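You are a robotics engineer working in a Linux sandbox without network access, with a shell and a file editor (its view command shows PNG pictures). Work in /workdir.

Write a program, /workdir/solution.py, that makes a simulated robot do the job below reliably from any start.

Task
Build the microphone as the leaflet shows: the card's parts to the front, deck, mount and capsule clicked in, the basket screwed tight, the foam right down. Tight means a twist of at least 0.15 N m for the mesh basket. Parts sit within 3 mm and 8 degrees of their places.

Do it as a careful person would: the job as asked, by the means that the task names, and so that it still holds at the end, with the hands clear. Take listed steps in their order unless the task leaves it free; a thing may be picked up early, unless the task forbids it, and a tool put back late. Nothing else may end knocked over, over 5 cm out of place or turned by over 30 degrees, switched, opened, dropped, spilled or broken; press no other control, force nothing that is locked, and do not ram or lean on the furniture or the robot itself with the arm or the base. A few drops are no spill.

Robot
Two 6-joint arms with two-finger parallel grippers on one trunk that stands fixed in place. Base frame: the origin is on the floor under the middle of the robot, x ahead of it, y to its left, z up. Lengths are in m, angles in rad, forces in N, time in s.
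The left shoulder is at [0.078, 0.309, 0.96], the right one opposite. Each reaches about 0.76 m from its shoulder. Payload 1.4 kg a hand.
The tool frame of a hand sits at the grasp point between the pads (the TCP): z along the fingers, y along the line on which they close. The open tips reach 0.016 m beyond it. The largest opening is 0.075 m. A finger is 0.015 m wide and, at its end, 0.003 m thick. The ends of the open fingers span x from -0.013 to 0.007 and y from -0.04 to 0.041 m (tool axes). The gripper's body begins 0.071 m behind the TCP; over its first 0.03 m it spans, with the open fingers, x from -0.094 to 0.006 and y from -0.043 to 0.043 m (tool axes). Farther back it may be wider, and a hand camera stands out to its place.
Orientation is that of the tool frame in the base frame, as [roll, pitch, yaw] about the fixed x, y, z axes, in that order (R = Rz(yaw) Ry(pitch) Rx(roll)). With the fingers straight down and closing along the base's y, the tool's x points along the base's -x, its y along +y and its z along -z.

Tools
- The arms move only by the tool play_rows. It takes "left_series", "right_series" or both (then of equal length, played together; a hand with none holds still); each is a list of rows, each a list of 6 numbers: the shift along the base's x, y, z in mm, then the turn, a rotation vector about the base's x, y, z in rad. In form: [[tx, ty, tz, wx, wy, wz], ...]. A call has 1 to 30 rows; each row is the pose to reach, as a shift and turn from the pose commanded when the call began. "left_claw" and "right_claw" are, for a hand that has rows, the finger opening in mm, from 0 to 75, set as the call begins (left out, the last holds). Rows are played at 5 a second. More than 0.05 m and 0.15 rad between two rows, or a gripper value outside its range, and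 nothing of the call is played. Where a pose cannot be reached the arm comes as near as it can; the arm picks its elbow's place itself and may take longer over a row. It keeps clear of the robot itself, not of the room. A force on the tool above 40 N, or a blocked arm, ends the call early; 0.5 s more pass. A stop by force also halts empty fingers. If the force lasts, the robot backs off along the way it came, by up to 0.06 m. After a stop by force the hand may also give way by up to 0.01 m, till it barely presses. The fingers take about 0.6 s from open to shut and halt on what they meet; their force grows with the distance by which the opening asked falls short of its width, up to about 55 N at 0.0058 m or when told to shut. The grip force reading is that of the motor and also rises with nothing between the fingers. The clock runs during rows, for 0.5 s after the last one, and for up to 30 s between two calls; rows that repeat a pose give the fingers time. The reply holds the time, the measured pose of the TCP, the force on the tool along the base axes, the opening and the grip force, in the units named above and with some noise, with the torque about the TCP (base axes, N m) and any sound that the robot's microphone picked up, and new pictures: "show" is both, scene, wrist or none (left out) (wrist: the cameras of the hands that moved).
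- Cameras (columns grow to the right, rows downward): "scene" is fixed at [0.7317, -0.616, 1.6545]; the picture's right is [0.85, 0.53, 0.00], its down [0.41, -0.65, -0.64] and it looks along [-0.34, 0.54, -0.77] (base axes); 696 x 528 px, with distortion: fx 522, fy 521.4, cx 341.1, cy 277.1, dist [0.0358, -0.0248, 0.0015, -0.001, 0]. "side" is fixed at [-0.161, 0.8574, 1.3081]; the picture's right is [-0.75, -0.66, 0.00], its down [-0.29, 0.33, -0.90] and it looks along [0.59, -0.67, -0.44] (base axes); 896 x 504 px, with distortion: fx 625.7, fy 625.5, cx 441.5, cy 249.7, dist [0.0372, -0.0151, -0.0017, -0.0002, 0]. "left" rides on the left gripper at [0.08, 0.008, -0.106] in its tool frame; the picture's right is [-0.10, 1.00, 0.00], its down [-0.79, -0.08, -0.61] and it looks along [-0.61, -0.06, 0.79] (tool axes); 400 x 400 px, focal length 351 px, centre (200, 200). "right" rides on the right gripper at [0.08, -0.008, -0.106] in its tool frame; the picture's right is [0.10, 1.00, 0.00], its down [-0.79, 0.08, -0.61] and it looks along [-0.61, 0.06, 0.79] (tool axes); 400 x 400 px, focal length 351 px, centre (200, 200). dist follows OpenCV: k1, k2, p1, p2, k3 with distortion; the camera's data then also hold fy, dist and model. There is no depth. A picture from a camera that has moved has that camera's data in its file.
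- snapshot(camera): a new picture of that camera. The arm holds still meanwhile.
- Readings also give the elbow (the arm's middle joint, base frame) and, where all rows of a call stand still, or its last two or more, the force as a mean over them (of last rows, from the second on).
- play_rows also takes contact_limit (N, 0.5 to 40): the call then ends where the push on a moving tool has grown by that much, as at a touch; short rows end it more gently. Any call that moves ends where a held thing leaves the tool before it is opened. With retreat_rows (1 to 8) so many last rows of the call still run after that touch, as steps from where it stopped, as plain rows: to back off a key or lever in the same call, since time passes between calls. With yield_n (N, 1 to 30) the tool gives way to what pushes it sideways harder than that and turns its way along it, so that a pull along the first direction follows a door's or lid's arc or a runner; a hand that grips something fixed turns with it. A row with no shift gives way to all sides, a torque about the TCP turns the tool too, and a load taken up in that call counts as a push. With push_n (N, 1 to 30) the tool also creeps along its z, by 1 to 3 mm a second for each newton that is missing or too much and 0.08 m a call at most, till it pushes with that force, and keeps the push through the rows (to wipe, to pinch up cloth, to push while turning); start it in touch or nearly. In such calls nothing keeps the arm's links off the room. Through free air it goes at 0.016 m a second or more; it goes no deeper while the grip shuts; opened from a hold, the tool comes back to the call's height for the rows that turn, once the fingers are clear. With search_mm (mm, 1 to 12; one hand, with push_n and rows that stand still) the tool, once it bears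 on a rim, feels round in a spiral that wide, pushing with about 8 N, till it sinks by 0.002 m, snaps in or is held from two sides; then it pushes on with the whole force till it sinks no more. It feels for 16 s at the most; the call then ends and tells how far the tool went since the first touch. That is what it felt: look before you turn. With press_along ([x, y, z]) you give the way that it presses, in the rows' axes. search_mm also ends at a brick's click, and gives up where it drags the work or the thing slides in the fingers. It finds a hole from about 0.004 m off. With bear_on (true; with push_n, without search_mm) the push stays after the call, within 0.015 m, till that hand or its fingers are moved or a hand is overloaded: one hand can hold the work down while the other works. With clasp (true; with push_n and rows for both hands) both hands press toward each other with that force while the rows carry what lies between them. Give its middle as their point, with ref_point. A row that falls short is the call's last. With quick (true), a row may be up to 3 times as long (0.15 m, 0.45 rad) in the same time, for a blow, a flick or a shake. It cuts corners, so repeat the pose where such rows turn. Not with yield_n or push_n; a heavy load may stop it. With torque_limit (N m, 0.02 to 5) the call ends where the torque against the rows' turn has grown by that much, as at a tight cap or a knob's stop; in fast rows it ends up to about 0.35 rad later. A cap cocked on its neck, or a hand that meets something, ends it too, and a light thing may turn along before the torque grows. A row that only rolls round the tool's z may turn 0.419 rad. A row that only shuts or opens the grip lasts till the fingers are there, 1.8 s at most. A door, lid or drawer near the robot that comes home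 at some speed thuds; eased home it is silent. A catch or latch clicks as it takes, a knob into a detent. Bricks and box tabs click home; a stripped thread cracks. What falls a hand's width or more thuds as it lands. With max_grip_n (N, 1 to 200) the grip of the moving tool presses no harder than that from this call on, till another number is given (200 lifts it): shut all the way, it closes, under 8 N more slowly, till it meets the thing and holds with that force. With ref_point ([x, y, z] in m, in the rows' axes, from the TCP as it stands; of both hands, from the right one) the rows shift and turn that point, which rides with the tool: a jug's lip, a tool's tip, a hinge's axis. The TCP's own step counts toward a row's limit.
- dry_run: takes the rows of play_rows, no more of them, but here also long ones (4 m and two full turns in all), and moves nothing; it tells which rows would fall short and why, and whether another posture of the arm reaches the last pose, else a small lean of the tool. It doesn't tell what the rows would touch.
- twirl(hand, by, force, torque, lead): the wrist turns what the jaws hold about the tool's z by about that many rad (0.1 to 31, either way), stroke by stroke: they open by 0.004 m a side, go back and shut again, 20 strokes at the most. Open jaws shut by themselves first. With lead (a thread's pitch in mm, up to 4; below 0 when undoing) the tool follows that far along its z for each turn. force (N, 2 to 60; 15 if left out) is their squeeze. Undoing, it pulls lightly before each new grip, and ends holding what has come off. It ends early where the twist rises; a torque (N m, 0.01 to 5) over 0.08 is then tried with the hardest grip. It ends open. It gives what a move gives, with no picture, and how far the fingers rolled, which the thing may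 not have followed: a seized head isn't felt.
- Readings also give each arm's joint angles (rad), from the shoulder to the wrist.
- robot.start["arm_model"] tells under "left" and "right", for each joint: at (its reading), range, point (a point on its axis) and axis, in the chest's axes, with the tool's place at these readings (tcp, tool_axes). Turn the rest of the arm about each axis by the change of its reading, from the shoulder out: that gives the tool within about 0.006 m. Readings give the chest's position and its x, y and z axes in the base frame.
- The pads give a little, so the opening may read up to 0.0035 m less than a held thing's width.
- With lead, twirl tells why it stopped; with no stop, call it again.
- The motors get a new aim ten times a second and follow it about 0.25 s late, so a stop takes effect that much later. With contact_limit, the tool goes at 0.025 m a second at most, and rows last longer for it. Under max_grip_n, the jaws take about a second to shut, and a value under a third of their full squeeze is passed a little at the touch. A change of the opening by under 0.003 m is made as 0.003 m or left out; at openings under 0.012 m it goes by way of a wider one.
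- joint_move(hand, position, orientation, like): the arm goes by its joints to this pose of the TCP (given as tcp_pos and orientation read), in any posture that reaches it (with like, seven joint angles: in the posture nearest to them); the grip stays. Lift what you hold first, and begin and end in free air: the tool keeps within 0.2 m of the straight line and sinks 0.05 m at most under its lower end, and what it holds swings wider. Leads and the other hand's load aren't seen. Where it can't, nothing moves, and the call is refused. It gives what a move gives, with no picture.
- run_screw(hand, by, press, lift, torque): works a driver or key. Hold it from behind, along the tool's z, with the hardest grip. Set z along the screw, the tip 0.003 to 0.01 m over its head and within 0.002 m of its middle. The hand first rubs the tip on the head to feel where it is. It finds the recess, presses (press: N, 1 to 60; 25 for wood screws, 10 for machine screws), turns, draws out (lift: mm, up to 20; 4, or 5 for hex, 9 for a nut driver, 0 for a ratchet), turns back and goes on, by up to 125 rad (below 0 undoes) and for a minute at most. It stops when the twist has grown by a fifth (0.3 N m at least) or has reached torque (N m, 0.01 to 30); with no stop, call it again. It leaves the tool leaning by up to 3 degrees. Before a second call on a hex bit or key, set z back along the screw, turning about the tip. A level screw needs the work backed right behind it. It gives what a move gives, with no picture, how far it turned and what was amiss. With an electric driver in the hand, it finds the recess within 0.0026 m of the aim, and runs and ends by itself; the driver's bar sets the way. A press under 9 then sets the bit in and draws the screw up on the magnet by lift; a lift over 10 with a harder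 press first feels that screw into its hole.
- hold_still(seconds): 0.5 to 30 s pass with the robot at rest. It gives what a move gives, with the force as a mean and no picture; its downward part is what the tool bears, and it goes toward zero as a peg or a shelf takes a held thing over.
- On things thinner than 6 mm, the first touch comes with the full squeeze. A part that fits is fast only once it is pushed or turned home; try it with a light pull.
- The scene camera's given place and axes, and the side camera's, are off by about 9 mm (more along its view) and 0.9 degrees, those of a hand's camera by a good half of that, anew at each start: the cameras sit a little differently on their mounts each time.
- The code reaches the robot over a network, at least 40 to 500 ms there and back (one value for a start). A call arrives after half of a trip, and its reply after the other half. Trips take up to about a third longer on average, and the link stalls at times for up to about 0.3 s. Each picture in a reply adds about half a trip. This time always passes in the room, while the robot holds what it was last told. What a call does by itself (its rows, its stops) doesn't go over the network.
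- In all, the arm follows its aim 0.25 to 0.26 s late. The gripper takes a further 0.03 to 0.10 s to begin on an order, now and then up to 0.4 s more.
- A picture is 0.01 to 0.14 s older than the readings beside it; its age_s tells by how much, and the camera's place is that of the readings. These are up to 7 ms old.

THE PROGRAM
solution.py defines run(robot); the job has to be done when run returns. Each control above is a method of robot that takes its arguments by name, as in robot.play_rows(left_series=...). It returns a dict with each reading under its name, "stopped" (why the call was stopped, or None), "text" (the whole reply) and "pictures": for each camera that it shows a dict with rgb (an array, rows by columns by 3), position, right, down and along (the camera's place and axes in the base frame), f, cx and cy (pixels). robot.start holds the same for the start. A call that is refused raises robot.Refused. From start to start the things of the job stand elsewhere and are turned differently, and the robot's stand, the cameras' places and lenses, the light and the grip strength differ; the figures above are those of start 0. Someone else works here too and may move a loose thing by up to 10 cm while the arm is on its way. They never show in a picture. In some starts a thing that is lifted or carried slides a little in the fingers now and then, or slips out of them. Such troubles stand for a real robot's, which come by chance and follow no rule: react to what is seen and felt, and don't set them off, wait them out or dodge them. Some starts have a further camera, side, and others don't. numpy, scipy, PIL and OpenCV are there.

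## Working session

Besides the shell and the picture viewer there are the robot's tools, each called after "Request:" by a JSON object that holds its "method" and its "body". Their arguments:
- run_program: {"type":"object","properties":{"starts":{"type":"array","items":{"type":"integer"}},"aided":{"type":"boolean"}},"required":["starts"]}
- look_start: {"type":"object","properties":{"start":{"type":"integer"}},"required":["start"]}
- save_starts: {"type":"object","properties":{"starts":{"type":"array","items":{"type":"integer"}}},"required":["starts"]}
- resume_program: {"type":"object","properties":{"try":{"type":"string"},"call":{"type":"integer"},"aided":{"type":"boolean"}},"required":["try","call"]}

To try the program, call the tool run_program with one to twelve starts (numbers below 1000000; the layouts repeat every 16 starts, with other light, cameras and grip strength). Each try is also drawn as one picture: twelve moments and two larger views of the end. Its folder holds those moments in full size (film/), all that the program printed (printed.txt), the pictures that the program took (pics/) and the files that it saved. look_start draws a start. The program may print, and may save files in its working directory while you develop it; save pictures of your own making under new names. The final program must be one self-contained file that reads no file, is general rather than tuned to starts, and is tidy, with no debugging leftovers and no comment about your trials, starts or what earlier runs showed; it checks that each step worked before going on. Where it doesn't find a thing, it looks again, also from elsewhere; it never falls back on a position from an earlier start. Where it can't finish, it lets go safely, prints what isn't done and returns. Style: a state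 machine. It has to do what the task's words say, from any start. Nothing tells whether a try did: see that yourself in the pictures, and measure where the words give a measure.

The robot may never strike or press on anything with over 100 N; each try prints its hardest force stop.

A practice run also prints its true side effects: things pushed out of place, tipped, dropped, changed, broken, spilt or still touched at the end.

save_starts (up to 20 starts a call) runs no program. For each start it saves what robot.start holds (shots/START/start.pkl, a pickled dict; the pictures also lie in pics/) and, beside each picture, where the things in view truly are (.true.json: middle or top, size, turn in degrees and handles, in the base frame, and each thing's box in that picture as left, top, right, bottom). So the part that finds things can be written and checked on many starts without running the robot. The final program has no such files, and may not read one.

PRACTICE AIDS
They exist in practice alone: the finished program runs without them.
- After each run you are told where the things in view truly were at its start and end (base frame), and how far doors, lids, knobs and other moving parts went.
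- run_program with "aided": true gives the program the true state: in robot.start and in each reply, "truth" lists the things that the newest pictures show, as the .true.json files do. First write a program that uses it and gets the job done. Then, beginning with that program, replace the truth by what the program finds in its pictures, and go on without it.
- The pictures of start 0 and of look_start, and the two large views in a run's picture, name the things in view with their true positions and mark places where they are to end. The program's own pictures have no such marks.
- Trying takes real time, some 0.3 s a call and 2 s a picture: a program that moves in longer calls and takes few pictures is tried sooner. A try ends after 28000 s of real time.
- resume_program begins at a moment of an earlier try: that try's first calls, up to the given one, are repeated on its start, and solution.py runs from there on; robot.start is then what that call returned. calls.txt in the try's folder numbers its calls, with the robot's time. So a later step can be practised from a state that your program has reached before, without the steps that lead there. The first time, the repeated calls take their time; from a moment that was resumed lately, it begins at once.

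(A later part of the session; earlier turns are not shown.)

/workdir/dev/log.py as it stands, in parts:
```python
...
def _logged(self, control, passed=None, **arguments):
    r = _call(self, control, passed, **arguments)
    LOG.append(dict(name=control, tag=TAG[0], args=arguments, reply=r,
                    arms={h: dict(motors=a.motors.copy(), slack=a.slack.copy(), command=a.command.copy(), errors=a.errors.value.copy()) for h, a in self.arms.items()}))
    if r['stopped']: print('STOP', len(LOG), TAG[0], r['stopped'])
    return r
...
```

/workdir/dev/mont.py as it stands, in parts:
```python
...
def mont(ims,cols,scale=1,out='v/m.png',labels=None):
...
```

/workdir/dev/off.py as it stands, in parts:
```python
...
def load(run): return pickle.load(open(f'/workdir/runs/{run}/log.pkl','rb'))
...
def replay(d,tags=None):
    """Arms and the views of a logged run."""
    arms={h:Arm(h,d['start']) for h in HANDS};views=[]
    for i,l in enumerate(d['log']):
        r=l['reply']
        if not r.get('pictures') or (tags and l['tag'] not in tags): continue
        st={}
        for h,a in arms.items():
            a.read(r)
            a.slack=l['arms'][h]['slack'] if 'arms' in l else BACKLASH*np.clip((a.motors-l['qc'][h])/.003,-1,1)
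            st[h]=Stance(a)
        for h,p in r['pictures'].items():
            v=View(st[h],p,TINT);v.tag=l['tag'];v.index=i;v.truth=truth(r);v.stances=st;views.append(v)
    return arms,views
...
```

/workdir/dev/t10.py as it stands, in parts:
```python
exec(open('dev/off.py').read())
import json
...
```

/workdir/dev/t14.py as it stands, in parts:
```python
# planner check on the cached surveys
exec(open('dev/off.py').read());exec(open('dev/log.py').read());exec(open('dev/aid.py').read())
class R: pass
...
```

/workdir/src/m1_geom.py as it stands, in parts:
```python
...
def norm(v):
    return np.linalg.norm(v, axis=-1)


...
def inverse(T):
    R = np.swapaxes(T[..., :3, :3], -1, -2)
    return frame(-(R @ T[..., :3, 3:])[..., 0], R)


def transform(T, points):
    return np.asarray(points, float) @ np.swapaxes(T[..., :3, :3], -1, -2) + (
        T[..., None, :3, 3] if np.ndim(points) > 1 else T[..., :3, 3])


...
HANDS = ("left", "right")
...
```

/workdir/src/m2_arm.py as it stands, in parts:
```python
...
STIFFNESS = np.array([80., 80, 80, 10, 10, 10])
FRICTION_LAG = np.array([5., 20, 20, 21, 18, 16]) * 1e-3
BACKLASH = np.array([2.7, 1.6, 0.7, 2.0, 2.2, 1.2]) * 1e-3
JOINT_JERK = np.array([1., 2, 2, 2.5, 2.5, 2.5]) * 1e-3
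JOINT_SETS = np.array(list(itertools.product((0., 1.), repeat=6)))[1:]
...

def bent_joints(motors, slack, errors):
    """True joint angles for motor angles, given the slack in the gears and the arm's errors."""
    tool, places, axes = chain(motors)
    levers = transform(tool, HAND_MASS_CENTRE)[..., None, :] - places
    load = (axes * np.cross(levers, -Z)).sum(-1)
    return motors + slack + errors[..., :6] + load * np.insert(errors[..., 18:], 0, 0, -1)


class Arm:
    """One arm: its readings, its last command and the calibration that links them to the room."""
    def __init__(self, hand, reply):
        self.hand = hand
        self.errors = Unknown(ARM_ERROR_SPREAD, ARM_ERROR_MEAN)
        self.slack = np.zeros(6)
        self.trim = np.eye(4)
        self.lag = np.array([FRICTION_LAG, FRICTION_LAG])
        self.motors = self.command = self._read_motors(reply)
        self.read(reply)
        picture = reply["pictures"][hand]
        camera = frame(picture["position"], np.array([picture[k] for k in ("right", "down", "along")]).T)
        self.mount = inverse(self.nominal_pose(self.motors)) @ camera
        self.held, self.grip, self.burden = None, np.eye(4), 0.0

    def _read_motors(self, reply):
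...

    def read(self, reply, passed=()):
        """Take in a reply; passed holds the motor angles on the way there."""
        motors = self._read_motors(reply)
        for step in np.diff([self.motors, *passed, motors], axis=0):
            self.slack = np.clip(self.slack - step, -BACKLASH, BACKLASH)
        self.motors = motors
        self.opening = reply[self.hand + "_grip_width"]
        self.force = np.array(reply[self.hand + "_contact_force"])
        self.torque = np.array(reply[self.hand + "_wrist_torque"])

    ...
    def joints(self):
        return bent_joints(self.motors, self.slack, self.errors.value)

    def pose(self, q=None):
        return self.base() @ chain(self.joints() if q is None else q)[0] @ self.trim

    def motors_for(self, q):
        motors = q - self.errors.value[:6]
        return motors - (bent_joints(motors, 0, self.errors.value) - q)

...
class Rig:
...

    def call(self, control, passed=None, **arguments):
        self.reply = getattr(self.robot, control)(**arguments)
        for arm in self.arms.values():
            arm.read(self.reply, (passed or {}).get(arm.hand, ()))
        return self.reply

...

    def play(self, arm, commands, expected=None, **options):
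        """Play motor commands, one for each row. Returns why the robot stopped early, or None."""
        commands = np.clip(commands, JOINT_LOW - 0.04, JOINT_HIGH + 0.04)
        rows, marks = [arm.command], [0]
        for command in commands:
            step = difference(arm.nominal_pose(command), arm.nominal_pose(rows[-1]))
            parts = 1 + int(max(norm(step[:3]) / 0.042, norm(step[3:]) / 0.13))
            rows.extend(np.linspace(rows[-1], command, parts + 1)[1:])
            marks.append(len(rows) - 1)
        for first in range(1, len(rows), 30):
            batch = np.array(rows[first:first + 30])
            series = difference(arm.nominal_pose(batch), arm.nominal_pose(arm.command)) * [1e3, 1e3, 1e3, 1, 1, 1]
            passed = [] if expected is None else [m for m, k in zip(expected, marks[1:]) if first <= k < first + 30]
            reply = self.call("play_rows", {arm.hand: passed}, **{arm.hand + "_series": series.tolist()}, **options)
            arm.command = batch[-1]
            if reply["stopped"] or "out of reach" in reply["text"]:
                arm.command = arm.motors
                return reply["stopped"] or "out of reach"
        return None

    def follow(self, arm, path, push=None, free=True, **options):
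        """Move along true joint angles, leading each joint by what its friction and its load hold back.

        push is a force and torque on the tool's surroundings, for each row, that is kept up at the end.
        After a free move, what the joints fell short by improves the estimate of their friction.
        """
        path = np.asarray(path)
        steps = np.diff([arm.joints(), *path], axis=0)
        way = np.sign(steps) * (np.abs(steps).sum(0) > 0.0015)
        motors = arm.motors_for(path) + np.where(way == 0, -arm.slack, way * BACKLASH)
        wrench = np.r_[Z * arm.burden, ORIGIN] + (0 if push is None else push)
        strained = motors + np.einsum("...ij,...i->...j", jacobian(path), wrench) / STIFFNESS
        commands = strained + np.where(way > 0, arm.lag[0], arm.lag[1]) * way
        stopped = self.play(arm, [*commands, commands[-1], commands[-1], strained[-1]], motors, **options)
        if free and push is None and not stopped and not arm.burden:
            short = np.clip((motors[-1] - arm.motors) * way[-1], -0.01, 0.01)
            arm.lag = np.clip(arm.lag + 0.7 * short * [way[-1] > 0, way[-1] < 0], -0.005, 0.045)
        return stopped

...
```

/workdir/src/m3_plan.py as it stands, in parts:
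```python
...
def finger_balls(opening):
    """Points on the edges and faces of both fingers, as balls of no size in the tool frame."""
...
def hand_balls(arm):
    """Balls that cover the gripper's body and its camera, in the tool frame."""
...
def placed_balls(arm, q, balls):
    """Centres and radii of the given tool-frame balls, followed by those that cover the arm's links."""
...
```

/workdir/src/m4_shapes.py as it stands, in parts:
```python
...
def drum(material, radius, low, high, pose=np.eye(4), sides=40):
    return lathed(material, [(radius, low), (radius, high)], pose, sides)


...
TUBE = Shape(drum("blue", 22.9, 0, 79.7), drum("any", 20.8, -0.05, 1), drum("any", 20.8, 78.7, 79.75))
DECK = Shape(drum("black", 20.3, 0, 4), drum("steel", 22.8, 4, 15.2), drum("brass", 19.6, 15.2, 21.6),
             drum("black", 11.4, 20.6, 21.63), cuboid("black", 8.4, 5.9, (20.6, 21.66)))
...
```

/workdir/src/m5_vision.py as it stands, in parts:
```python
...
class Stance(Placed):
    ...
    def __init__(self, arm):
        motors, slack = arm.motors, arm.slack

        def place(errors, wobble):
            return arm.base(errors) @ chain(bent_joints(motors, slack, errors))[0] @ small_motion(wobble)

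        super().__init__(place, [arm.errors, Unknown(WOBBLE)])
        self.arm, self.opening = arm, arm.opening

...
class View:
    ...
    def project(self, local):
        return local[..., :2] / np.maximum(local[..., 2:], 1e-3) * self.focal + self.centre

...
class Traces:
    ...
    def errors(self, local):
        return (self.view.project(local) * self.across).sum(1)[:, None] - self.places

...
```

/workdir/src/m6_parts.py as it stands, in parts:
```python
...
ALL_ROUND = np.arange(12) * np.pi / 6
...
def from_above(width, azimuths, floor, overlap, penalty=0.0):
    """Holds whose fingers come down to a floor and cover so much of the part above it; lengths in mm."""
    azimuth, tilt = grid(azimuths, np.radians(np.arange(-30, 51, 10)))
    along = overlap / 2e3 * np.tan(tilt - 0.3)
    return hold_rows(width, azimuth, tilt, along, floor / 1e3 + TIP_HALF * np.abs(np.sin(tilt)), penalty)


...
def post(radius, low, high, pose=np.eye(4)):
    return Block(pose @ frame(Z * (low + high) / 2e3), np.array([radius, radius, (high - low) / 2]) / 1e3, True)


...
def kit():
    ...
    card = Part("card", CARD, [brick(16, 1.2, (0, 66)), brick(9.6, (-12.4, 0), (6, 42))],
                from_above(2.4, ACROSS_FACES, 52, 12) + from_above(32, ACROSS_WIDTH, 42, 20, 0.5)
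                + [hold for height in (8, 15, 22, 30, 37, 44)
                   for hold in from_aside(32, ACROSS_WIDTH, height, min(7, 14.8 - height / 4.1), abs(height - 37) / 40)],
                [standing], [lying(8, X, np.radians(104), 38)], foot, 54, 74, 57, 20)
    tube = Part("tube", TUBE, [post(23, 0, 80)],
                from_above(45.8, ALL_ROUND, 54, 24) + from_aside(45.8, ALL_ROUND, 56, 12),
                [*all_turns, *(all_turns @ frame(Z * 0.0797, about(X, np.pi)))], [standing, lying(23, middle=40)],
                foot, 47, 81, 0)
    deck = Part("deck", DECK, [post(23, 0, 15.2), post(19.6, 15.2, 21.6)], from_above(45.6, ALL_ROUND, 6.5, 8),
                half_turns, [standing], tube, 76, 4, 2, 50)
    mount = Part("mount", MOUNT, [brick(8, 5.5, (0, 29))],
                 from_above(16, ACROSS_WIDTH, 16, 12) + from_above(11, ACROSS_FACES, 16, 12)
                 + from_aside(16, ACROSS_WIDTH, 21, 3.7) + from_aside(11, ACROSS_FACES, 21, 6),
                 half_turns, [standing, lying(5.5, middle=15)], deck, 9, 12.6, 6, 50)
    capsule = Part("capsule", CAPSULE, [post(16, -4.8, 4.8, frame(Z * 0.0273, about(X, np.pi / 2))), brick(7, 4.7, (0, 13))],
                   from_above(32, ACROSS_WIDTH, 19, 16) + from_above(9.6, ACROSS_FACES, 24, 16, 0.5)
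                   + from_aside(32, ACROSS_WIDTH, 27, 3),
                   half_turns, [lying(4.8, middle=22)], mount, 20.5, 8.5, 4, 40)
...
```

```bash
cd /workdir; python3 - <<'E'
import re
def sub(f,a,b,n=1):
    s=open(f).read();assert a in s,(f,a);open(f,'w').write(s.replace(a,b) if n==0 else s.replace(a,b,n))
f='src/m2_arm.py'
sub(f,"FRICTION_LAG = np.array([5., 20, 20, 21, 18, 16]) * 1e-3\nBACKLASH = np.array([2.7, 1.6, 0.7, 2.0, 2.2, 1.2]) * 1e-3\n","FRICTION_LAG = np.array([[7., 22, 14, 20, 18, 17], [7, 32, 20, 23, 18, 17]]) * 1e-3\n")
sub(f,'''def bent_joints(motors, slack, errors):
    """True joint angles for motor angles, given the slack in the gears and the arm's errors."""''','''def bent_joints(motors, errors):
    """True joint angles for motor angles, given the arm's errors."""''')
sub(f,"return motors + slack + errors","return motors + errors")
sub(f,"        self.slack = np.zeros(6)\n","")
sub(f,"np.array([FRICTION_LAG, FRICTION_LAG])","FRICTION_LAG")
sub(f,'''    def read(self, reply, passed=()):
        """Take in a reply; passed holds the motor angles on the way there."""
        motors = self._read_motors(reply)
        for step in np.diff([self.motors, *passed, motors], axis=0):
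            self.slack = np.clip(self.slack - step, -BACKLASH, BACKLASH)
        self.motors = motors
''','''    def read(self, reply):
        self.motors = self._read_motors(reply)
''')
sub(f,"        self.motors = self.command = self._read_motors(reply)\n        self.read(reply)\n","        self.read(reply)\n        self.command = self.motors\n")
sub(f,"bent_joints(self.motors, self.slack, self.errors.value)","bent_joints(self.motors, self.errors.value)")
sub(f,"bent_joints(motors, 0, self","bent_joints(motors, self")
sub(f,"def call(self, control, passed=None, **arguments)","def call(self, control, **arguments)")
sub(f,"arm.read(self.reply, (passed or {}).get(arm.hand, ()))","arm.read(self.reply)")
sub(f,"def play(self, arm, commands, expected=None, **options)","def play(self, arm, commands, **options)")
sub(f,"rows, marks = [arm.command], [0]","rows = [arm.command]")
sub(f,"            marks.append(len(rows) - 1)\n","")
sub(f,"            passed = [] if expected is None else [m for m, k in zip(expected, marks[1:]) if first <= k < first + 30]\n","")
sub(f,'"play_rows", {arm.hand: passed}, ','"play_rows", ')
sub(f,"arm.motors_for(path) + np.where(way == 0, -arm.slack, way * BACKLASH)","arm.motors_for(path)")
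sub(f,"strained[-1]], motors, **options)","strained[-1]], **options)")
sub(f,"-0.005, 0.045)","-0.005, 0.055)")
f='src/m5_vision.py'
sub(f,"motors, slack = arm.motors, arm.slack","motors = arm.motors")
sub(f,"bent_joints(motors, slack, errors)","bent_joints(motors, errors)")
f='dev/log.py'
sub(f,"control, passed=None, **","control, **");sub(f,"control, passed, **","control, **");sub(f," slack=a.slack.copy(),","")
sub('dev/off.py',"            a.slack=l['arms'][h]['slack'] if 'arms' in l else BACKLASH*np.clip((a.motors-l['qc'][h])/.003,-1,1)\n","")
f='src/m6_parts.py'
sub(f,"foot, 47, 81, 0)","foot, 48, 80, 0)")
sub(f,"[post(23, 0, 15.2), post(19.6, 15.2, 21.6)], from_above(45.6, ALL_ROUND, 6.5, 8),\n                half_turns, [standing], tube, 76, 4, 2, 50)","[post(23, 0, 15.2), post(19.6, 15.2, 21.6)], from_above(45.6, ALL_ROUND, 8, 8),\n                half_turns, [standing], tube, 74, 6, 2, 55)")
f='src/m4_shapes.py'
sub(f,'drum("black", 20.3, 0, 4), drum("steel", 22.8, 4, 15.2)','drum("black", 20.3, 0, 6), drum("steel", 22.8, 6, 15.2)')
E
python3 - <<'E'
import pickle
d=pickle.load(open('/workdir/runs/014_start6/log.pkl','rb'))
for i,l in enumerate(d['log']):
    r=l['reply']
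    if r.get('heard'): print(i,repr(r.get('heard')))
print(d['log'][126]['reply']['text']);print(d['log'][126]['reply'].keys())
for i in (124,125,126,127): print(i,[x for x in d['log'][i]['reply']['text'].split('\n') if 'ound' in x or 'hear' in x or 'click' in x])
t=d['log'][131]['reply'].get('truth');print(t)
E
cat dev/t10.py
```

```text
87 'snap'
clock: 492.4
left_tcp_pos: [0.4088, 0.0006, 0.9459]
left_orientation: [-3.068, 0.369, -3.084]
left_contact_force: [1.5, -1.3, 12.5]
left_mean force: [1.69, -1.72, 13.33]
left_wrist_torque: [0.17, 0.01, -0.07]
left_grip_width: 0.0151
left_gripper_force: 49.9
left_joint angles: [0.719, 0.569, 0.0, 1.223, 1.03, 1.77, 0.73]
left_elbow: [0.1819, 0.193, 1.1819]
right_tcp_pos: [0.4103, -0.0897, 0.9558]
right_orientation: [-2.74, 0.824, -1.264]
right_contact_force: [0.2, -0.1, 0.8]
right_mean force: [0.66, 0.01, 0.04]
right_wrist_torque: [-0.03, 0.03, 0.0]
right_grip_width: 0.075
right_gripper_force: 0.0
right_joint angles: [0.342, 0.11, 0.0, 1.976, 0.471, 0.848, -1.131]
right_elbow: [0.106, -0.2832, 1.2221]
left joints allow a turn about the tool's z of: [0.0, -1.222]
chest position: [-0.0002, -0.0, 0.9598]
chest axes: [[1.0, 0.0, 0.0002], [0.0, 1.0, 0.0], [-0.0002, 0.0, 1.0]]
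dict_keys(['stopped', 'text', 'clock', 'left_tcp_pos', 'left_orientation', 'left_contact_force', 'left_mean force', 'left_wrist_torque', 'left_grip_width', 'left_gripper_force', 'left_joint angles', 'left_elbow', 'right_tcp_pos', 'right_orientation', 'right_contact_force', 'right_mean force', 'right_wrist_torque', 'right_grip_width', 'right_gripper_force', 'right_joint angles', 'right_elbow', "left joints allow a turn about the tool's z of", 'chest position', 'chest axes', 'truth', 'pictures'])
124 []
125 []
126 []
127 []
[{'name': 'microphone foot', 'centre': [0.415, 0.007, 0.833], 'size': [0.112, 0.112, 0.128], 'yaw': -90.0, 'tilt': 0, 'foot_top_z': [0.769, 0.897]}, {'name': 'circuit card', 'centre': [0.409, 0.008, 0.856], 'size': [0.032, 0.014, 0.066], 'yaw': -90.0, 'tilt': 0, 'foot_top_z': [0.823, 0.889]}, {'name': 'body tube', 'centre': [0.415, 0.007, 0.857], 'size': [0.046, 0.046, 0.08], 'yaw': 150.0, 'tilt': 0, 'foot_top_z': [0.817, 0.897]}, {'name': 'foam hood', 'centre': [0.433, -0.189, 0.801], 'size': [0.058, 0.058, 0.064], 'yaw': -144.0, 'tilt': 0, 'foot_top_z': [0.769, 0.832]}, {'name': 'capsule deck', 'centre': [0.415, 0.007, 0.902], 'size': [0.046, 0.046, 0.022], 'yaw': -85.0, 'tilt': 0, 'foot_top_z': [0.891, 0.913]}, {'name': 'capsule mount', 'centre': [0.416, 0.021, 0.928], 'size': [0.016, 0.011, 0.029], 'yaw': -133.0, 'tilt': 0, 'foot_top_z': [0.913, 0.942]}, {'name': 'microphone capsule', 'centre': [0.419, -0.125, 0.774], 'size': [0.032, 0.01, 0.043], 'yaw': 134.0, 'tilt': 90, 'foot_top_z': [0.769, 0.779]}, {'name': 'mesh basket', 'centre': [0.5, -0.097, 0.804], 'size': [0.046, 0.046, 0.07], 'yaw': -89.0, 'tilt': 0, 'foot_top_z': [0.769, 0.839]}, {'name': 'microphone kit board', 'centre': [0.454, 0.038, 0.779], 'size': [0.56, 0.2, 0.039], 'yaw': -89.0,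 'tilt': 0, 'foot_top_z': [0.76, 0.799]}, {'name': 'cassette deck dub button', 'centre': [0.645, -0.025, 0.826], 'handles': [[0.645, -0.025, 0.83]], 'moves': 'slides', 'axis': [0.0, 0.0, -1.0], 'now': -0.0, 'shut_open': [0.0, 0.002]}, {'name': 'cassette deck input knob', 'centre': [0.66, -0.095, 0.831], 'handles': [[0.66, -0.095, 0.833]], 'moves': 'turns', 'axis': [0.0, 0.0, -1.0], 'pivot': [0.66, -0.095, 0.822], 'now': 162.0, 'shut_open': [0.0, 270.0]}, {'name': 'cassette deck stop button', 'centre': [0.645, 0.015, 0.826], 'handles': [[0.645, 0.015, 0.83]], 'moves': 'slides', 'axis': [0.0, 0.0, -1.0], 'now': -0.0, 'shut_open': [0.0, 0.002]}, {'name': 'cassette deck forward button', 'centre': [0.645, 0.055, 0.826], 'handles': [[0.645, 0.055, 0.83]], 'moves': 'slides', 'axis': [0.0, 0.0, -1.0], 'now': -0.0, 'shut_open': [0.0, 0.002]}, {'name': 'cassette deck play button', 'centre': [0.645, 0.095, 0.826], 'handles': [[0.645, 0.095, 0.83]], 'moves': 'slides', 'axis': [0.0, 0.0, -1.0], 'now': -0.0, 'shut_open': [0.0, 0.002]}, {'name': 'cassette deck rewind button', 'centre': [0.645, 0.135, 0.826], 'handles': [[0.645, 0.135, 0.83]], 'moves': 'slides', 'axis': [0.0, 0.0, -1.0], 'now': -0.0, 'shut_open': [0.0, 0.002]}, {'name': 'disc writer write button', 'centre': [0.63, -0.237, 0.802], 'handles': [[0.63, -0.237, 0.805]], 'moves': 'slides', 'axis': [0.0, 0.0, -1.0], 'now': -0.0, 'shut_open': [0.0, 0.002]}]
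exec(open('dev/off.py').read())
import json
P=dict(f_r=56,f_h=10,f_cr=23,f_c0=44,f_c1=52,f_sr=21,f_s1=58,f_stem=8,f_cb=32,r_x0=14,r_x1=18,r_y=3,r_z=128,l_x=20,l_y0=-48,l_y1=-28,
 c_x=16,c_t=.9,c_h=66,can_x=9,can_y=-13,can_z0=4,can_z1=19,cap_x=6,cap_y=-4.5,cap_r=3.3,cap_z0=23,cap_z1=37,
 t_r=23,t_in=21.5,t_h=80,
 d_sr=21,d_z0=8,d_r=23,d_z1=15,d_br=19.5,d_h=22,d_ir=11,d_x=8.5,d_y=6,
 m_x=8,m_y=5.5,m_h=29,m_sx=4.5,m_sy=2,m_c=2,
 k_r=16,k_t=4.5,k_z=27,k_bx=7,k_by=4.5,k_b0=7,k_b1=12,k_tx=4,k_ty=1.7,
 b_r=23,b_z=12,b_mr=23,b_z2=62,b_tr=17,b_h=70,b_in=20,
 o_r=29,o_z=48,o_r2=25,o_z2=58,o_tr=15,o_h=64,
 a_x=-50,a_y=130,a_px0=12,a_px1=19,a_py0=1.5,a_py1=7,a_h=24,a_bh=8,h_x=-45,h_y=-130,h_a=10,h_b=7,h_h=11)
if os.path.exists('dev/dims.json'): P.update(json.load(open('dev/dims.json')))
class N:
    def __init__(s,d): s.__dict__=d
def make(p):
    p=N(p);S={}
    S['microphone foot']=[drum('black',p.f_r,0,p.f_h,sides=64),drum('steel',p.f_stem,p.f_h,p.f_cb),lathed('steel',[(p.f_stem,p.f_cb),(p.f_cr,p.f_c0),(p.f_cr,p.f_c1)]),drum('steel',p.f_sr,p.f_c1,p.f_s1),
       cuboid('brass',(p.r_x0,p.r_x1),p.r_y,(p.f_s1,p.r_z)),cuboid('brass',(-p.r_x1,-p.r_x0),p.r_y,(p.f_s1,p.r_z)),cuboid('red',p.l_x,(p.l_y0,p.l_y1),(p.f_h-1,p.f_h+.1))]
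    S['circuit card']=[cuboid('green',p.c_x,p.c_t,(0,p.c_h)),cuboid('steel',p.can_x,(p.can_y,-p.c_t),(p.can_z0,p.can_z1))]+[drum(m,p.cap_r,p.cap_z0,p.cap_z1,frame((s*p.cap_x/1e3,p.cap_y/1e3,0)),16) for m,s in(('yellow',-1),('blue',1))]
    S['body tube']=[drum('blue',p.t_r,0,p.t_h),drum('any',p.t_in,-.05,1),drum('any',p.t_in,p.t_h-1,p.t_h+.05)]
    S['capsule deck']=[drum('steel',p.d_sr,0,p.d_z0),drum('steel',p.d_r,p.d_z0,p.d_z1),drum('brass',p.d_br,p.d_z1,p.d_h),drum('black',p.d_ir,p.d_h-1,p.d_h+.03),cuboid('any',p.d_x,p.d_y,(p.d_h-1,p.d_h+.06))]
    S['capsule mount']=[Solid('orange',np.array([(a*(p.m_x-c),b*(p.m_y-c),z) for a in(-1,1) for b in(-1,1) for c,z in((p.m_c*.6,0),(0,p.m_c),(0,p.m_h))])/1e3),cuboid('any',p.m_sx,p.m_sy,(p.m_h-1,p.m_h+.05))]
    S['microphone capsule']=[drum('brass',p.k_r,-p.k_t,p.k_t,frame((0,0,p.k_z/1e3),about(X,np.pi/2))),cuboid('white',p.k_bx,p.k_by,(p.k_b0,p.k_b1)),cuboid('steel',p.k_tx,p.k_ty,(0,p.k_b0))]
    S['mesh basket']=[drum('steel',p.b_r,0,p.b_z),lathed('mesh',[(p.b_mr,p.b_z),(p.b_mr,p.b_z2),(p.b_tr,p.b_h)]),drum('any',p.b_in,-.05,1)]
    S['foam hood']=[lathed('red',[(p.o_r,0),(p.o_r,p.o_z),(p.o_r2,p.o_z2),(p.o_tr,p.o_h)])]
    S['fixtures']=[cuboid('wood',(p.a_x+a*p.a_py0,p.a_x+a*p.a_py1),(p.a_y+b*p.a_px0,p.a_y+b*p.a_px1),(p.a_bh,p.a_h)) for a in(-1,1) for b in(-1,1)]+[cuboid('wood',(p.a_x-p.a_py1,p.a_x+p.a_py1),(p.a_y-p.a_px1,p.a_y+p.a_px1),(0,p.a_bh)),cuboid('wood',(p.h_x-p.h_b,p.h_x+p.h_b),(p.h_y-p.h_a,p.h_y+p.h_a),(0,p.h_h))]
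    return S
SH=make(P)
def true_pose(t,fix,flip=1):
    h=t['size'][2];R=about(Z,np.radians(t['yaw']))@about(X,flip*np.radians(t['tilt']))
    return fix@frame(t['centre'],R)@frame((0,.006*(t['name']=='circuit card'),-h/2))
def setup(run,tags=None):
    d=load(run);arms,views=replay(d,tags);views=[v for v in views if v.tag not in('fing','grip','find')];T=truth(d['start']);T={**alltruth(d),**T}
    b=T.get('microphone kit board',dict(centre=[.514,-.121],yaw=-88));B=frame((*b['centre'][:2],MAT),about(Z,np.radians(b['yaw']+90)))
    board,fit=calibrate(arms,views,B);fix=board.pose()@inverse(B);things=[]
    for n in SH:
        if n=='fixtures': things.append(Placed(board.place,board.unknowns,SH[n],n));continue
        t=T[n]
        if t['tilt']>3 and not(n in('microphone capsule','capsule mount') and run=='004_start3'): continue
        if n=='capsule mount' and run=='004_start3': t=[v.truth[n] for v in views if v.tag==n and n in v.truth][-1]
        cands=[loose(true_pose(t,fix,f),SH[n],[.002,.002,.00005 if t['tilt']<3 else .001,0,0,.03],n) for f in((1,-1) if t['tilt']>3 else(1,))]
        if len(cands)>1:
            vs=[v for v in views if v.tag==n];sc=[Fit([(v,[c],v.fing) for v in vs],c.unknowns,(8,4)).agreement(c)[0] for c in cands];print(n,sc);cands=[cands[int(np.argmax(sc))]]
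        things.append(cands[0])
    return views,board,things,fit.unknowns+[t.unknowns[0] for t in things]
if __name__=='__main__':
    D=[setup('004_start3'),setup('004_start0')]+[setup(r) for r in ('009_start2','009_start6','010_start27')]
    P0=dict(P);keys=list(P)
    for reach in eval(sys.argv[1]):
        SH=make(P);H=np.eye(len(P))*1.;g=0
        for views,board,things,U in D:
            for t in things: t.shape=SH[t.name]
            fit=Fit([(v,[board,*v.fing,*things],[]) for v in views],U,(reach,));h,gg=shape_system(fit,make,P,max(.7,reach*.35));H=H+h;g=g+gg
        x=np.linalg.solve(H,-g);P={k:round(float(v+np.clip(dx*1.3,-2,2)),2) for (k,v),dx in zip(P.items(),x)}
    sd=np.sqrt(np.diag(np.linalg.inv(H)));print(' '.join(f'{k}={v}'+('?' if s>.3 else '') for (k,v),s in zip(P.items(),sd)));json.dump(P,open('dev/dims.json','w'))
    views,board,things,U=D[0];SH=make(P)
    for t in things: t.shape=SH[t.name]
    ims=[]
    for n,ks,half,dz in(('capsule deck',(1,3),66,.011),('circuit card',(1,3),100,.03),('microphone capsule',(1,3),66,.02),('capsule mount',(1,3),66,.015),('mesh basket',(1,3),100,.035),('foam hood',(1,3),100,.03)):
        t=[t for t in things if t.name==n][0]
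        for k in ks:
            v=[v for v in views if v.tag==n][k];c=v.project(transform(inverse(v.camera.pose())@t.pose(),[0,0,dz]));ims.append(cv2.resize(draw(v,things,v.fing,scale=4,box=(c,half)),(340,340),interpolation=cv2.INTER_AREA))
    mont(ims,4,1,'v/a.png')
    vs=[v for v,_,_,_ in [(v,0,0,0) for v in D[1][0]] if v.tag=='microphone foot'];mont([draw(v,D[1][2],v.fing,scale=2,box=((200,150),150)) for v in vs[:2]],2,1,'v/b.png')
```

```bash
cd /workdir; python3 - <<'E'
import pickle,numpy as np
np.set_printoptions(precision=3,suppress=True,linewidth=160)
d=pickle.load(open('/workdir/runs/014_start6/log.pkl','rb'))
for i in range(121,129):
    l=d['log'][i];r=l['reply'];t=r['text'].split('\n')
    print(i,l['name'],r['stopped'],[x for x in t if not x.startswith(('clock','left_','right_','chest'))],l['arms']['left']['command'],l['arms']['left']['motors'])
print([(j['range']) for j in d['start']['arm_model']['left']['joints']] if 'arm_model' in d['start'] else d['start'].keys())
d=pickle.load(open('/workdir/runs/013_start6/log.pkl','rb'));print(d['start']['arm_model']['left'])
E
```

```text
121 play_rows None ["left joints allow a turn about the tool's z of: [1.571, -1.222]"] [-0.72   0.579  1.227  1.025 -0.202 -0.729] [-0.719  0.568  1.218  1.031 -0.202 -0.729]
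122 play_rows None ["left joints allow a turn about the tool's z of: [1.222, -1.222]"] [-0.72   0.579  1.233  1.018 -0.202 -0.729] [-0.719  0.568  1.219  1.031 -0.202 -0.729]
123 play_rows None ["left joints allow a turn about the tool's z of: [0.349, -1.222]"] [-0.719  0.589  1.232  1.045 -0.197 -0.729] [-0.718  0.569  1.222  1.03  -0.201 -0.729]
124 play_rows None ["left joints allow a turn about the tool's z of: [0.0, -1.222]"] [-0.719  0.611  1.247  1.059 -0.192 -0.729] [-0.718  0.569  1.223  1.029 -0.199 -0.73 ]
125 play_rows None ['left hand out of reach, approached as far as the arm can: row 1 (row 1: the arm would meet the other arm; short by 0.005 m and 0.017 rad)', "left joints allow a turn about the tool's z of: [0.0, -1.222]"] [-0.718  0.633  1.265  1.071 -0.186 -0.729] [-0.719  0.57   1.223  1.029 -0.2   -0.729]
126 play_rows None ["left joints allow a turn about the tool's z of: [0.0, -1.222]"] [-0.719  0.57   1.223  1.029 -0.2   -0.729] [-0.719  0.57   1.223  1.029 -0.2   -0.73 ]
127 play_rows None ["left joints allow a turn about the tool's z of: [0.0, -1.222]", "right joints allow a turn about the tool's z of: [1.047, -0.873]"] [-0.719  0.57   1.223  1.029 -0.2   -0.729] [-0.719  0.57   1.223  1.029 -0.2   -0.73 ]
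128 play_rows None ["left joints allow a turn about the tool's z of: [0.0, -1.222]"] [-0.719  0.57   1.223  1.029 -0.2   -0.729] [-0.719  0.569  1.224  1.029 -0.2   -0.73 ]Traceback (most recent call last):
  File "<stdin>", line 7, in <module>
KeyError: 'joints'
```

```bash
cd /workdir; cat dev/mont.py; python3 - <<'E'
import cv2,numpy as np,pickle
d=pickle.load(open('/workdir/runs/014_start6/log.pkl','rb'))
ims=[]
for i,h,c in ((51,'left',None),(60,'left',None),(74,'left',None),(74,'right',None),(93,'left',None),(93,'right',None)):
    rgb=d['log'][i]['reply']['pictures'][h]['rgb']
    im=cv2.rotate((255*(rgb[...,::-1]/255.)**.6).astype(np.uint8),cv2.ROTATE_180)
    ims.append(cv2.resize(im[110:330,90:310],None,fx=2,fy=2,interpolation=cv2.INTER_CUBIC))
cv2.imwrite('v/a.png',np.vstack([np.hstack(ims[:3]),np.hstack(ims[3:])]))
E
```

```text
import sys,cv2,numpy as np
def mont(ims,cols,scale=1,out='v/m.png',labels=None):
    ims=[cv2.resize(i,None,fx=scale,fy=scale,interpolation=cv2.INTER_CUBIC) if scale!=1 else i.copy() for i in ims]
    H=max(i.shape[0] for i in ims);W=max(i.shape[1] for i in ims)
    rows=(len(ims)+cols-1)//cols
    o=np.zeros((rows*H,cols*W,3),np.uint8)
    for k,i in enumerate(ims):
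        if labels: cv2.putText(i,str(labels[k]),(4,16),0,0.5,(0,255,255),1,cv2.LINE_AA)
        o[k//cols*H:k//cols*H+i.shape[0],k%cols*W:k%cols*W+i.shape[1]]=i
    cv2.imwrite(out,o)
```

View /workdir/v/a.png

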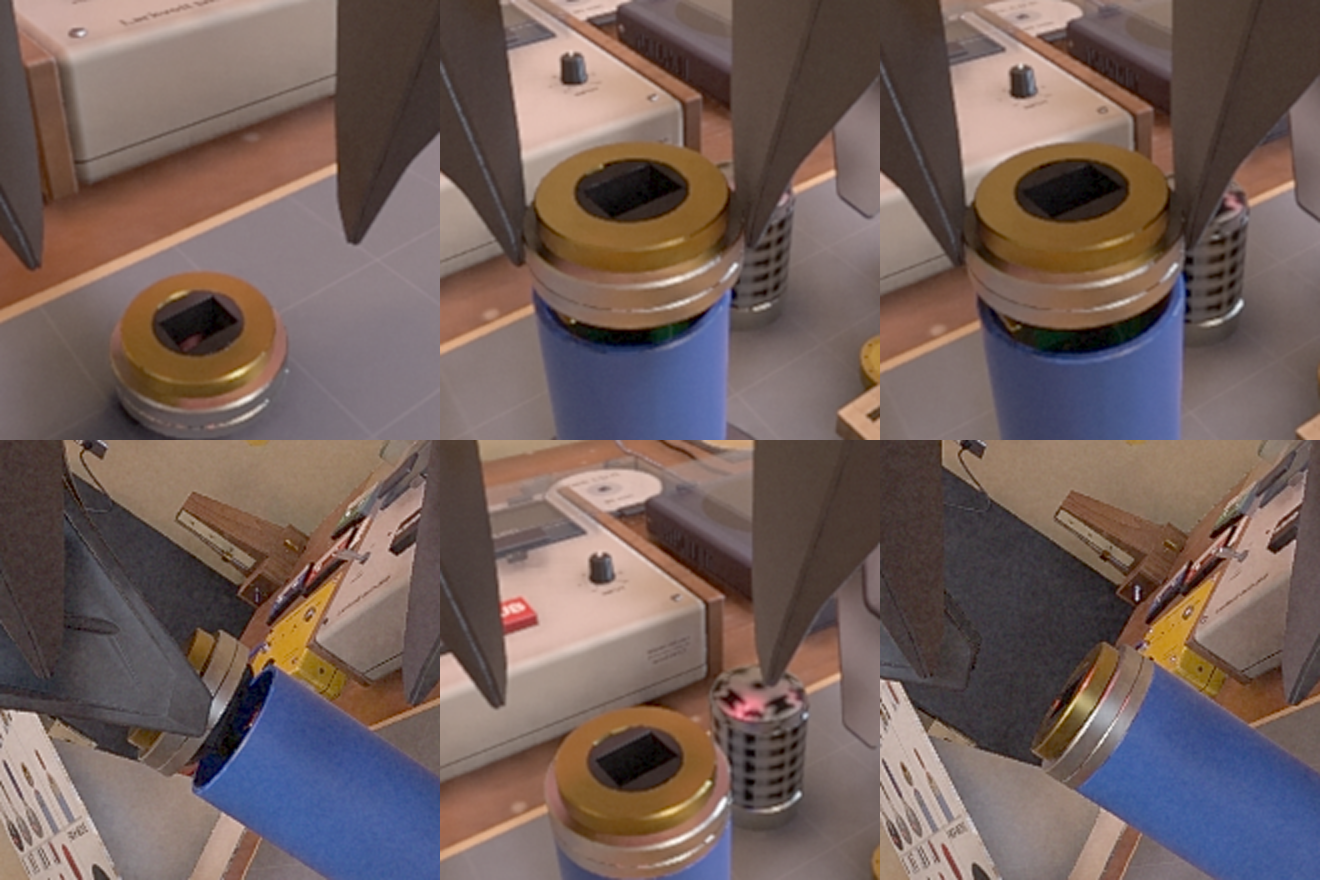

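```bash
cd /workdir; python3 - <<'E'
import pickle,numpy as np
d=pickle.load(open('/workdir/runs/014_start6/log.pkl','rb'))
for i,l in enumerate(d['log']):
    r=l['reply']
    if r.get('pictures') and 48<i<100:
        T={x['name']:x for x in r['truth']}
        print(i,[(n[-6:],T[n]['centre'],T[n]['yaw'],T[n]['tilt']) for n in ('capsule deck','microphone foot') if n in T], r['left_orientation'])
E
python3 - <<'E'
import cv2,numpy as np
ims=[cv2.imread(f'/workdir/runs/014_start6/ex{i:04d}.jpg') for i in (52,75,94)]
cv2.imwrite('/workdir/v/a.png',np.hstack([cv2.resize(i[y:y+220,x:x+220],None,fx=2,fy=2) for i,x,y in zip(ims,(270,290,280),(300,170,300))]))
E
```

```text
51 [('e deck', [0.491, 0.258, 0.78], -89.0, 0), ('e foot', [0.415, 0.007, 0.833], -90.0, 0)] [-3.135, 0.4, 2.653]
60 [('e deck', [0.408, 0.009, 0.916], -87.0, 1), ('e foot', [0.415, 0.007, 0.833], -90.0, 0)] [-3.093, 0.386, 2.693]
64 [('e deck', [0.415, 0.007, 0.911], -86.0, 1), ('e foot', [0.415, 0.007, 0.833], -90.0, 0)] [-3.1, 0.419, 2.707]
69 [('e deck', [0.414, 0.008, 0.912], -87.0, 1), ('e foot', [0.415, 0.007, 0.833], -90.0, 0)] [-3.103, 0.412, 2.702]
74 [('e deck', [0.415, 0.007, 0.912], -87.0, 1), ('e foot', [0.415, 0.007, 0.833], -90.0, 0)] [-3.101, 0.417, 2.702]
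89 [('e deck', [0.415, 0.007, 0.902], -85.0, 0), ('e foot', [0.415, 0.007, 0.833], -90.0, 0)] [-3.105, 0.421, 2.731]
93 [('e deck', [0.415, 0.007, 0.902], -85.0, 0), ('e foot', [0.415, 0.007, 0.833], -90.0, 0)] [-3.105, 0.426, 2.734]
97 [('e deck', [0.415, 0.007, 0.902], -85.0, 0), ('e foot', [0.415, 0.007, 0.833], -90.0, 0)] [-3.098, 0.421, -3.091]
```

View /workdir/v/a.png

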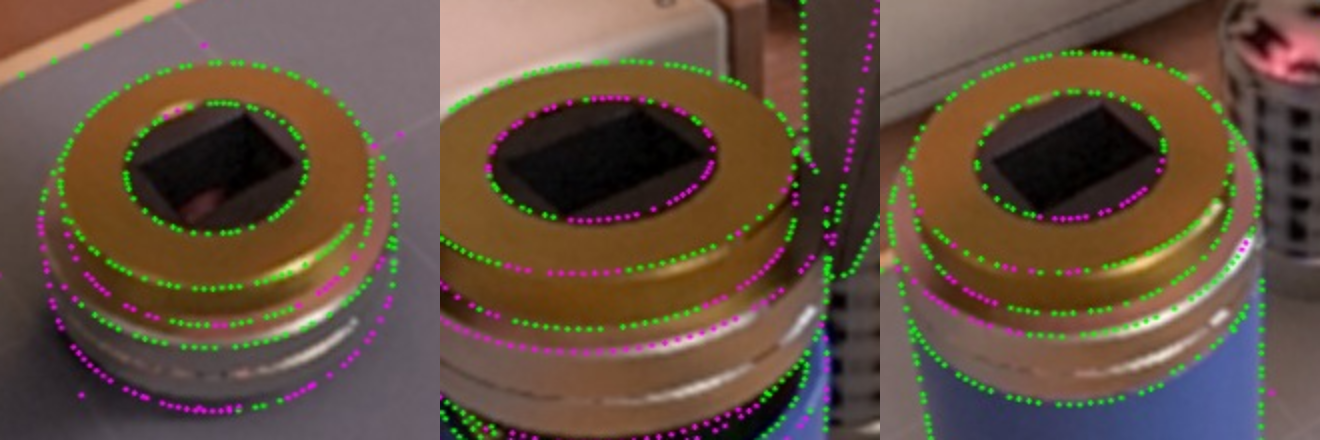

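```bash
cd /workdir
python3 - <<'E'
exec(open('dev/off.py').read())
import re
for f in sorted(glob.glob('runs/*/log.pkl')):
    d=pickle.load(open(f,'rb'))
    if 'log' not in d or not len(d['log']) or not isinstance(d['log'][0],dict): continue
    for i,l in enumerate(d['log']):
        for x in l['reply']['text'].split('\n'):
            if 'out of reach' in x and 'meet' in x: print(f,i,x[50:200])
d=load('014_start6');arms={h:Arm(h,d['start']) for h in HANDS}
l=d['log'][125]
for h,a in arms.items(): a.read(l['reply']);a.errors.value=0*a.errors.value
L,R=arms['left'],arms['right']
body=placed_balls(R,R.joints(),np.vstack([finger_balls(R.opening),hand_balls(R)]))
for q in (l['arms']['left']['motors'],d['log'][124]['arms']['left']['command'],l['arms']['left']['command']):
    c,r=placed_balls(L,q,np.vstack([finger_balls(L.opening),hand_balls(L)]));D=norm(c[:,None]-body[0])-r[:,None]-body[1];i,j=np.unravel_index(D.argmin(),D.shape)
    print(D.min()*1e3,transform(inverse(L.pose(q)),c[i])*1e3,transform(inverse(R.pose()),body[0][j])*1e3,L.pose(q)[:3,3]*1e3)
E
```

```text
runs/014_start6/log.pkl 125 rm can: row 1 (row 1: the arm would meet the other arm; short by 0.005 m and 0.017 rad)
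runs/014_start6/log.pkl 130 rm can: row 5 (row 5: the arm would meet the other arm; short by 0.003 m and 0.0 rad)
43.035016850361764 [-55. -40. -87.] [-80. -40. -87.] [408.6   0.4 946. ]
40.68932990484525 [-55. -40. -87.] [-34.6 -37.5 -24. ] [397.3   9.  920.4]
39.74933325456413 [ -6. -40. -87.] [-24.9  37.5 -10. ] [390.5  14.  906.1]
```

```bash
cd /workdir; python3 - <<'E'
exec(open('dev/off.py').read())
for run in ('013_start6','014_start6'):
    d=load(run);arms={h:Arm(h,d['start']) for h in HANDS};out=[]
    for a in arms.values(): a.errors.value=0*a.errors.value
    for i,l in enumerate(d['log']):
        B=[]
        for h,a in arms.items():
            a.read(l['reply']);B.append(placed_balls(a,l['arms'][h]['command'],np.vstack([finger_balls(a.opening),hand_balls(a)])))
        D=norm(B[0][0][:,None]-B[1][0])-B[0][1][:,None]-B[1][1]
        P=[a.pose(l['arms'][h]['command']) for h,a in arms.items()]
        seg=[transform(p,np.linspace([0,0,0],[-.044,0,-.166],30)) for p in P]
        if D.min()<.06: out.append(f"{i}:{D.min()*1e3:.0f}/{norm(seg[0][:,None]-seg[1]).min()*1e3:.0f}{'X' if 'would meet' in l['reply']['text'] else ''}")
    print(run,' '.join(out))
E
```

```text
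013_start6 64:37/79 65:37/79 66:36/76 67:35/75 68:35/76 69:35/76 70:35/76 71:35/76 72:33/74 73:33/74 74:34/75 75:34/74 76:33/73 77:32/73 78:32/72 79:31/71 80:30/71 81:30/70 82:30/70 83:29/70 84:29/70 85:29/70 86:29/70 87:26/70 88:26/70 89:35/84 90:35/84
014_start6 0:35/84 12:35/101 13:35/101 14:39/105 15:38/104 16:38/104 17:38/104 18:34/100 19:34/100 20:34/100 21:38/103 22:38/103 23:33/99 24:33/99 25:35/102 26:35/102 27:34/102 28:34/102 29:33/101 30:33/100 31:32/100 32:26/98 33:23/99 34:20/99 35:16/99 36:16/100 37:16/100 38:16/100 39:16/100 40:16/100 41:16/99 42:15/99 43:16/100 44:16/100 45:16/99 46:16/99 47:26/101 48:26/101 60:14/66 61:14/66 62:14/67 63:12/66 64:13/66 65:13/66 66:13/67 67:14/68 68:14/67 69:15/68 70:15/68 71:13/66 72:13/66 73:13/67 74:13/67 75:13/67 76:12/65 77:12/66 78:10/66 79:10/66 80:10/66 81:10/67 82:10/66 83:18/72 84:9/78 85:1/84 86:-7/90 87:-5/95 88:6/99 89:15/68 90:15/68 91:8/66 92:8/66 93:11/76 94:11/76 108:34/86 109:34/86 110:37/87 111:39/88 112:39/88 113:36/85 114:36/85 115:38/88 116:38/88 117:42/90 118:42/90 119:41/88 120:43/90 121:42/90 122:42/90 123:42/95 124:40/99 125:39/104X 126:44/90 127:44/90 128:44/90 129:44/90 130:44/90X 131:48/111
```

```bash
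cd /workdir; ls runs/014_start6/film; python3 - <<'E'
import cv2,glob,numpy as np
f=sorted(glob.glob('/workdir/runs/014_start6/film/*'))
ims=[cv2.imread(x) for x in f];print([i.shape for i in ims])
cv2.imwrite('/workdir/v/a.png',np.hstack([ims[-3],ims[-2]]) if ims[-3].shape==ims[-2].shape else ims[-2])
E
```

```text
00_0s.png
01_31s.png
02_61s.png
03_89s.png
04_117s.png
05_140s.png
06_182s.png
07_215s.png
08_270s.png
09_336s.png
10_399s.png
11_500s.png
[(400, 640, 3), (400, 640, 3), (400, 640, 3), (400, 640, 3), (400, 640, 3), (400, 640, 3), (400, 640, 3), (400, 640, 3), (400, 640, 3), (400, 640, 3), (400, 640, 3), (400, 640, 3)]
```

View /workdir/v/a.png

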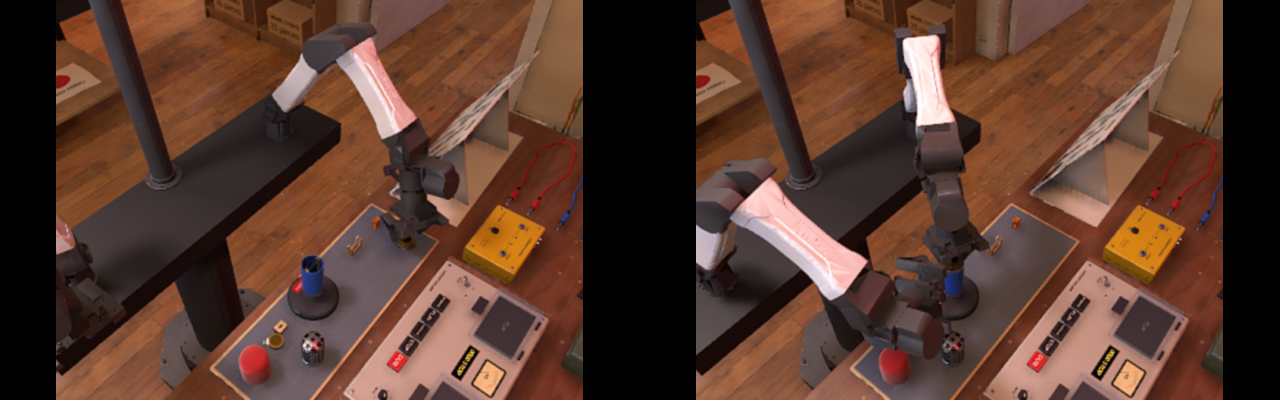

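```bash
cd /workdir; python3 - <<'E'
exec(open('dev/off.py').read())
d=load('004_start3');print([(i,l['tag'],list(l['reply']['pictures']),l['reply']['left_grip_width'],l['reply']['right_grip_width']) for i,l in enumerate(d['log']) if l['tag']=='grip' and l['reply'].get('pictures')])
d0=load('004_start0');print([(i,l['tag'],list(l['reply']['pictures']),l['reply']['left_grip_width'],l['reply']['right_grip_width']) for i,l in enumerate(d0['log']) if l['tag']=='grip' and l['reply'].get('pictures')])
ims=[]
for dd in (d,d0):
  arms,views=replay(dd,['grip'])
  for v in views[:4]:
    o=[s for h,s in v.stances.items() if s is not v.stance][0]
    im=cv2.resize((255*(v.rgb[...,::-1]/255.)**.55).astype(np.uint8),None,fx=1,fy=1)
    B=hand_balls(o.arm);loc=transform(inverse(v.camera.pose())@o.pose(),B[:,:3])
    for p,z,r in zip(v.project(loc),loc[:,2],B[:,3]): cv2.circle(im,tuple(p.astype(int).tolist()),int(r/z*351),(0,255,0),1)
    ims.append(cv2.rotate(im,cv2.ROTATE_180))
mont(ims[:6],3,1,'v/a.png')
E
```

```text
[]
[(3, 'grip', ['right'], 0.0749, 0.0749), (4, 'grip', ['right'], 0.0749, 0.0749), (5, 'grip', ['right'], 0.0749, 0.0399), (6, 'grip', ['right'], 0.0749, 0.0), (9, 'grip', ['right'], 0.0749, 0.0749), (11, 'grip', ['right'], 0.0749, 0.0749)]
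```

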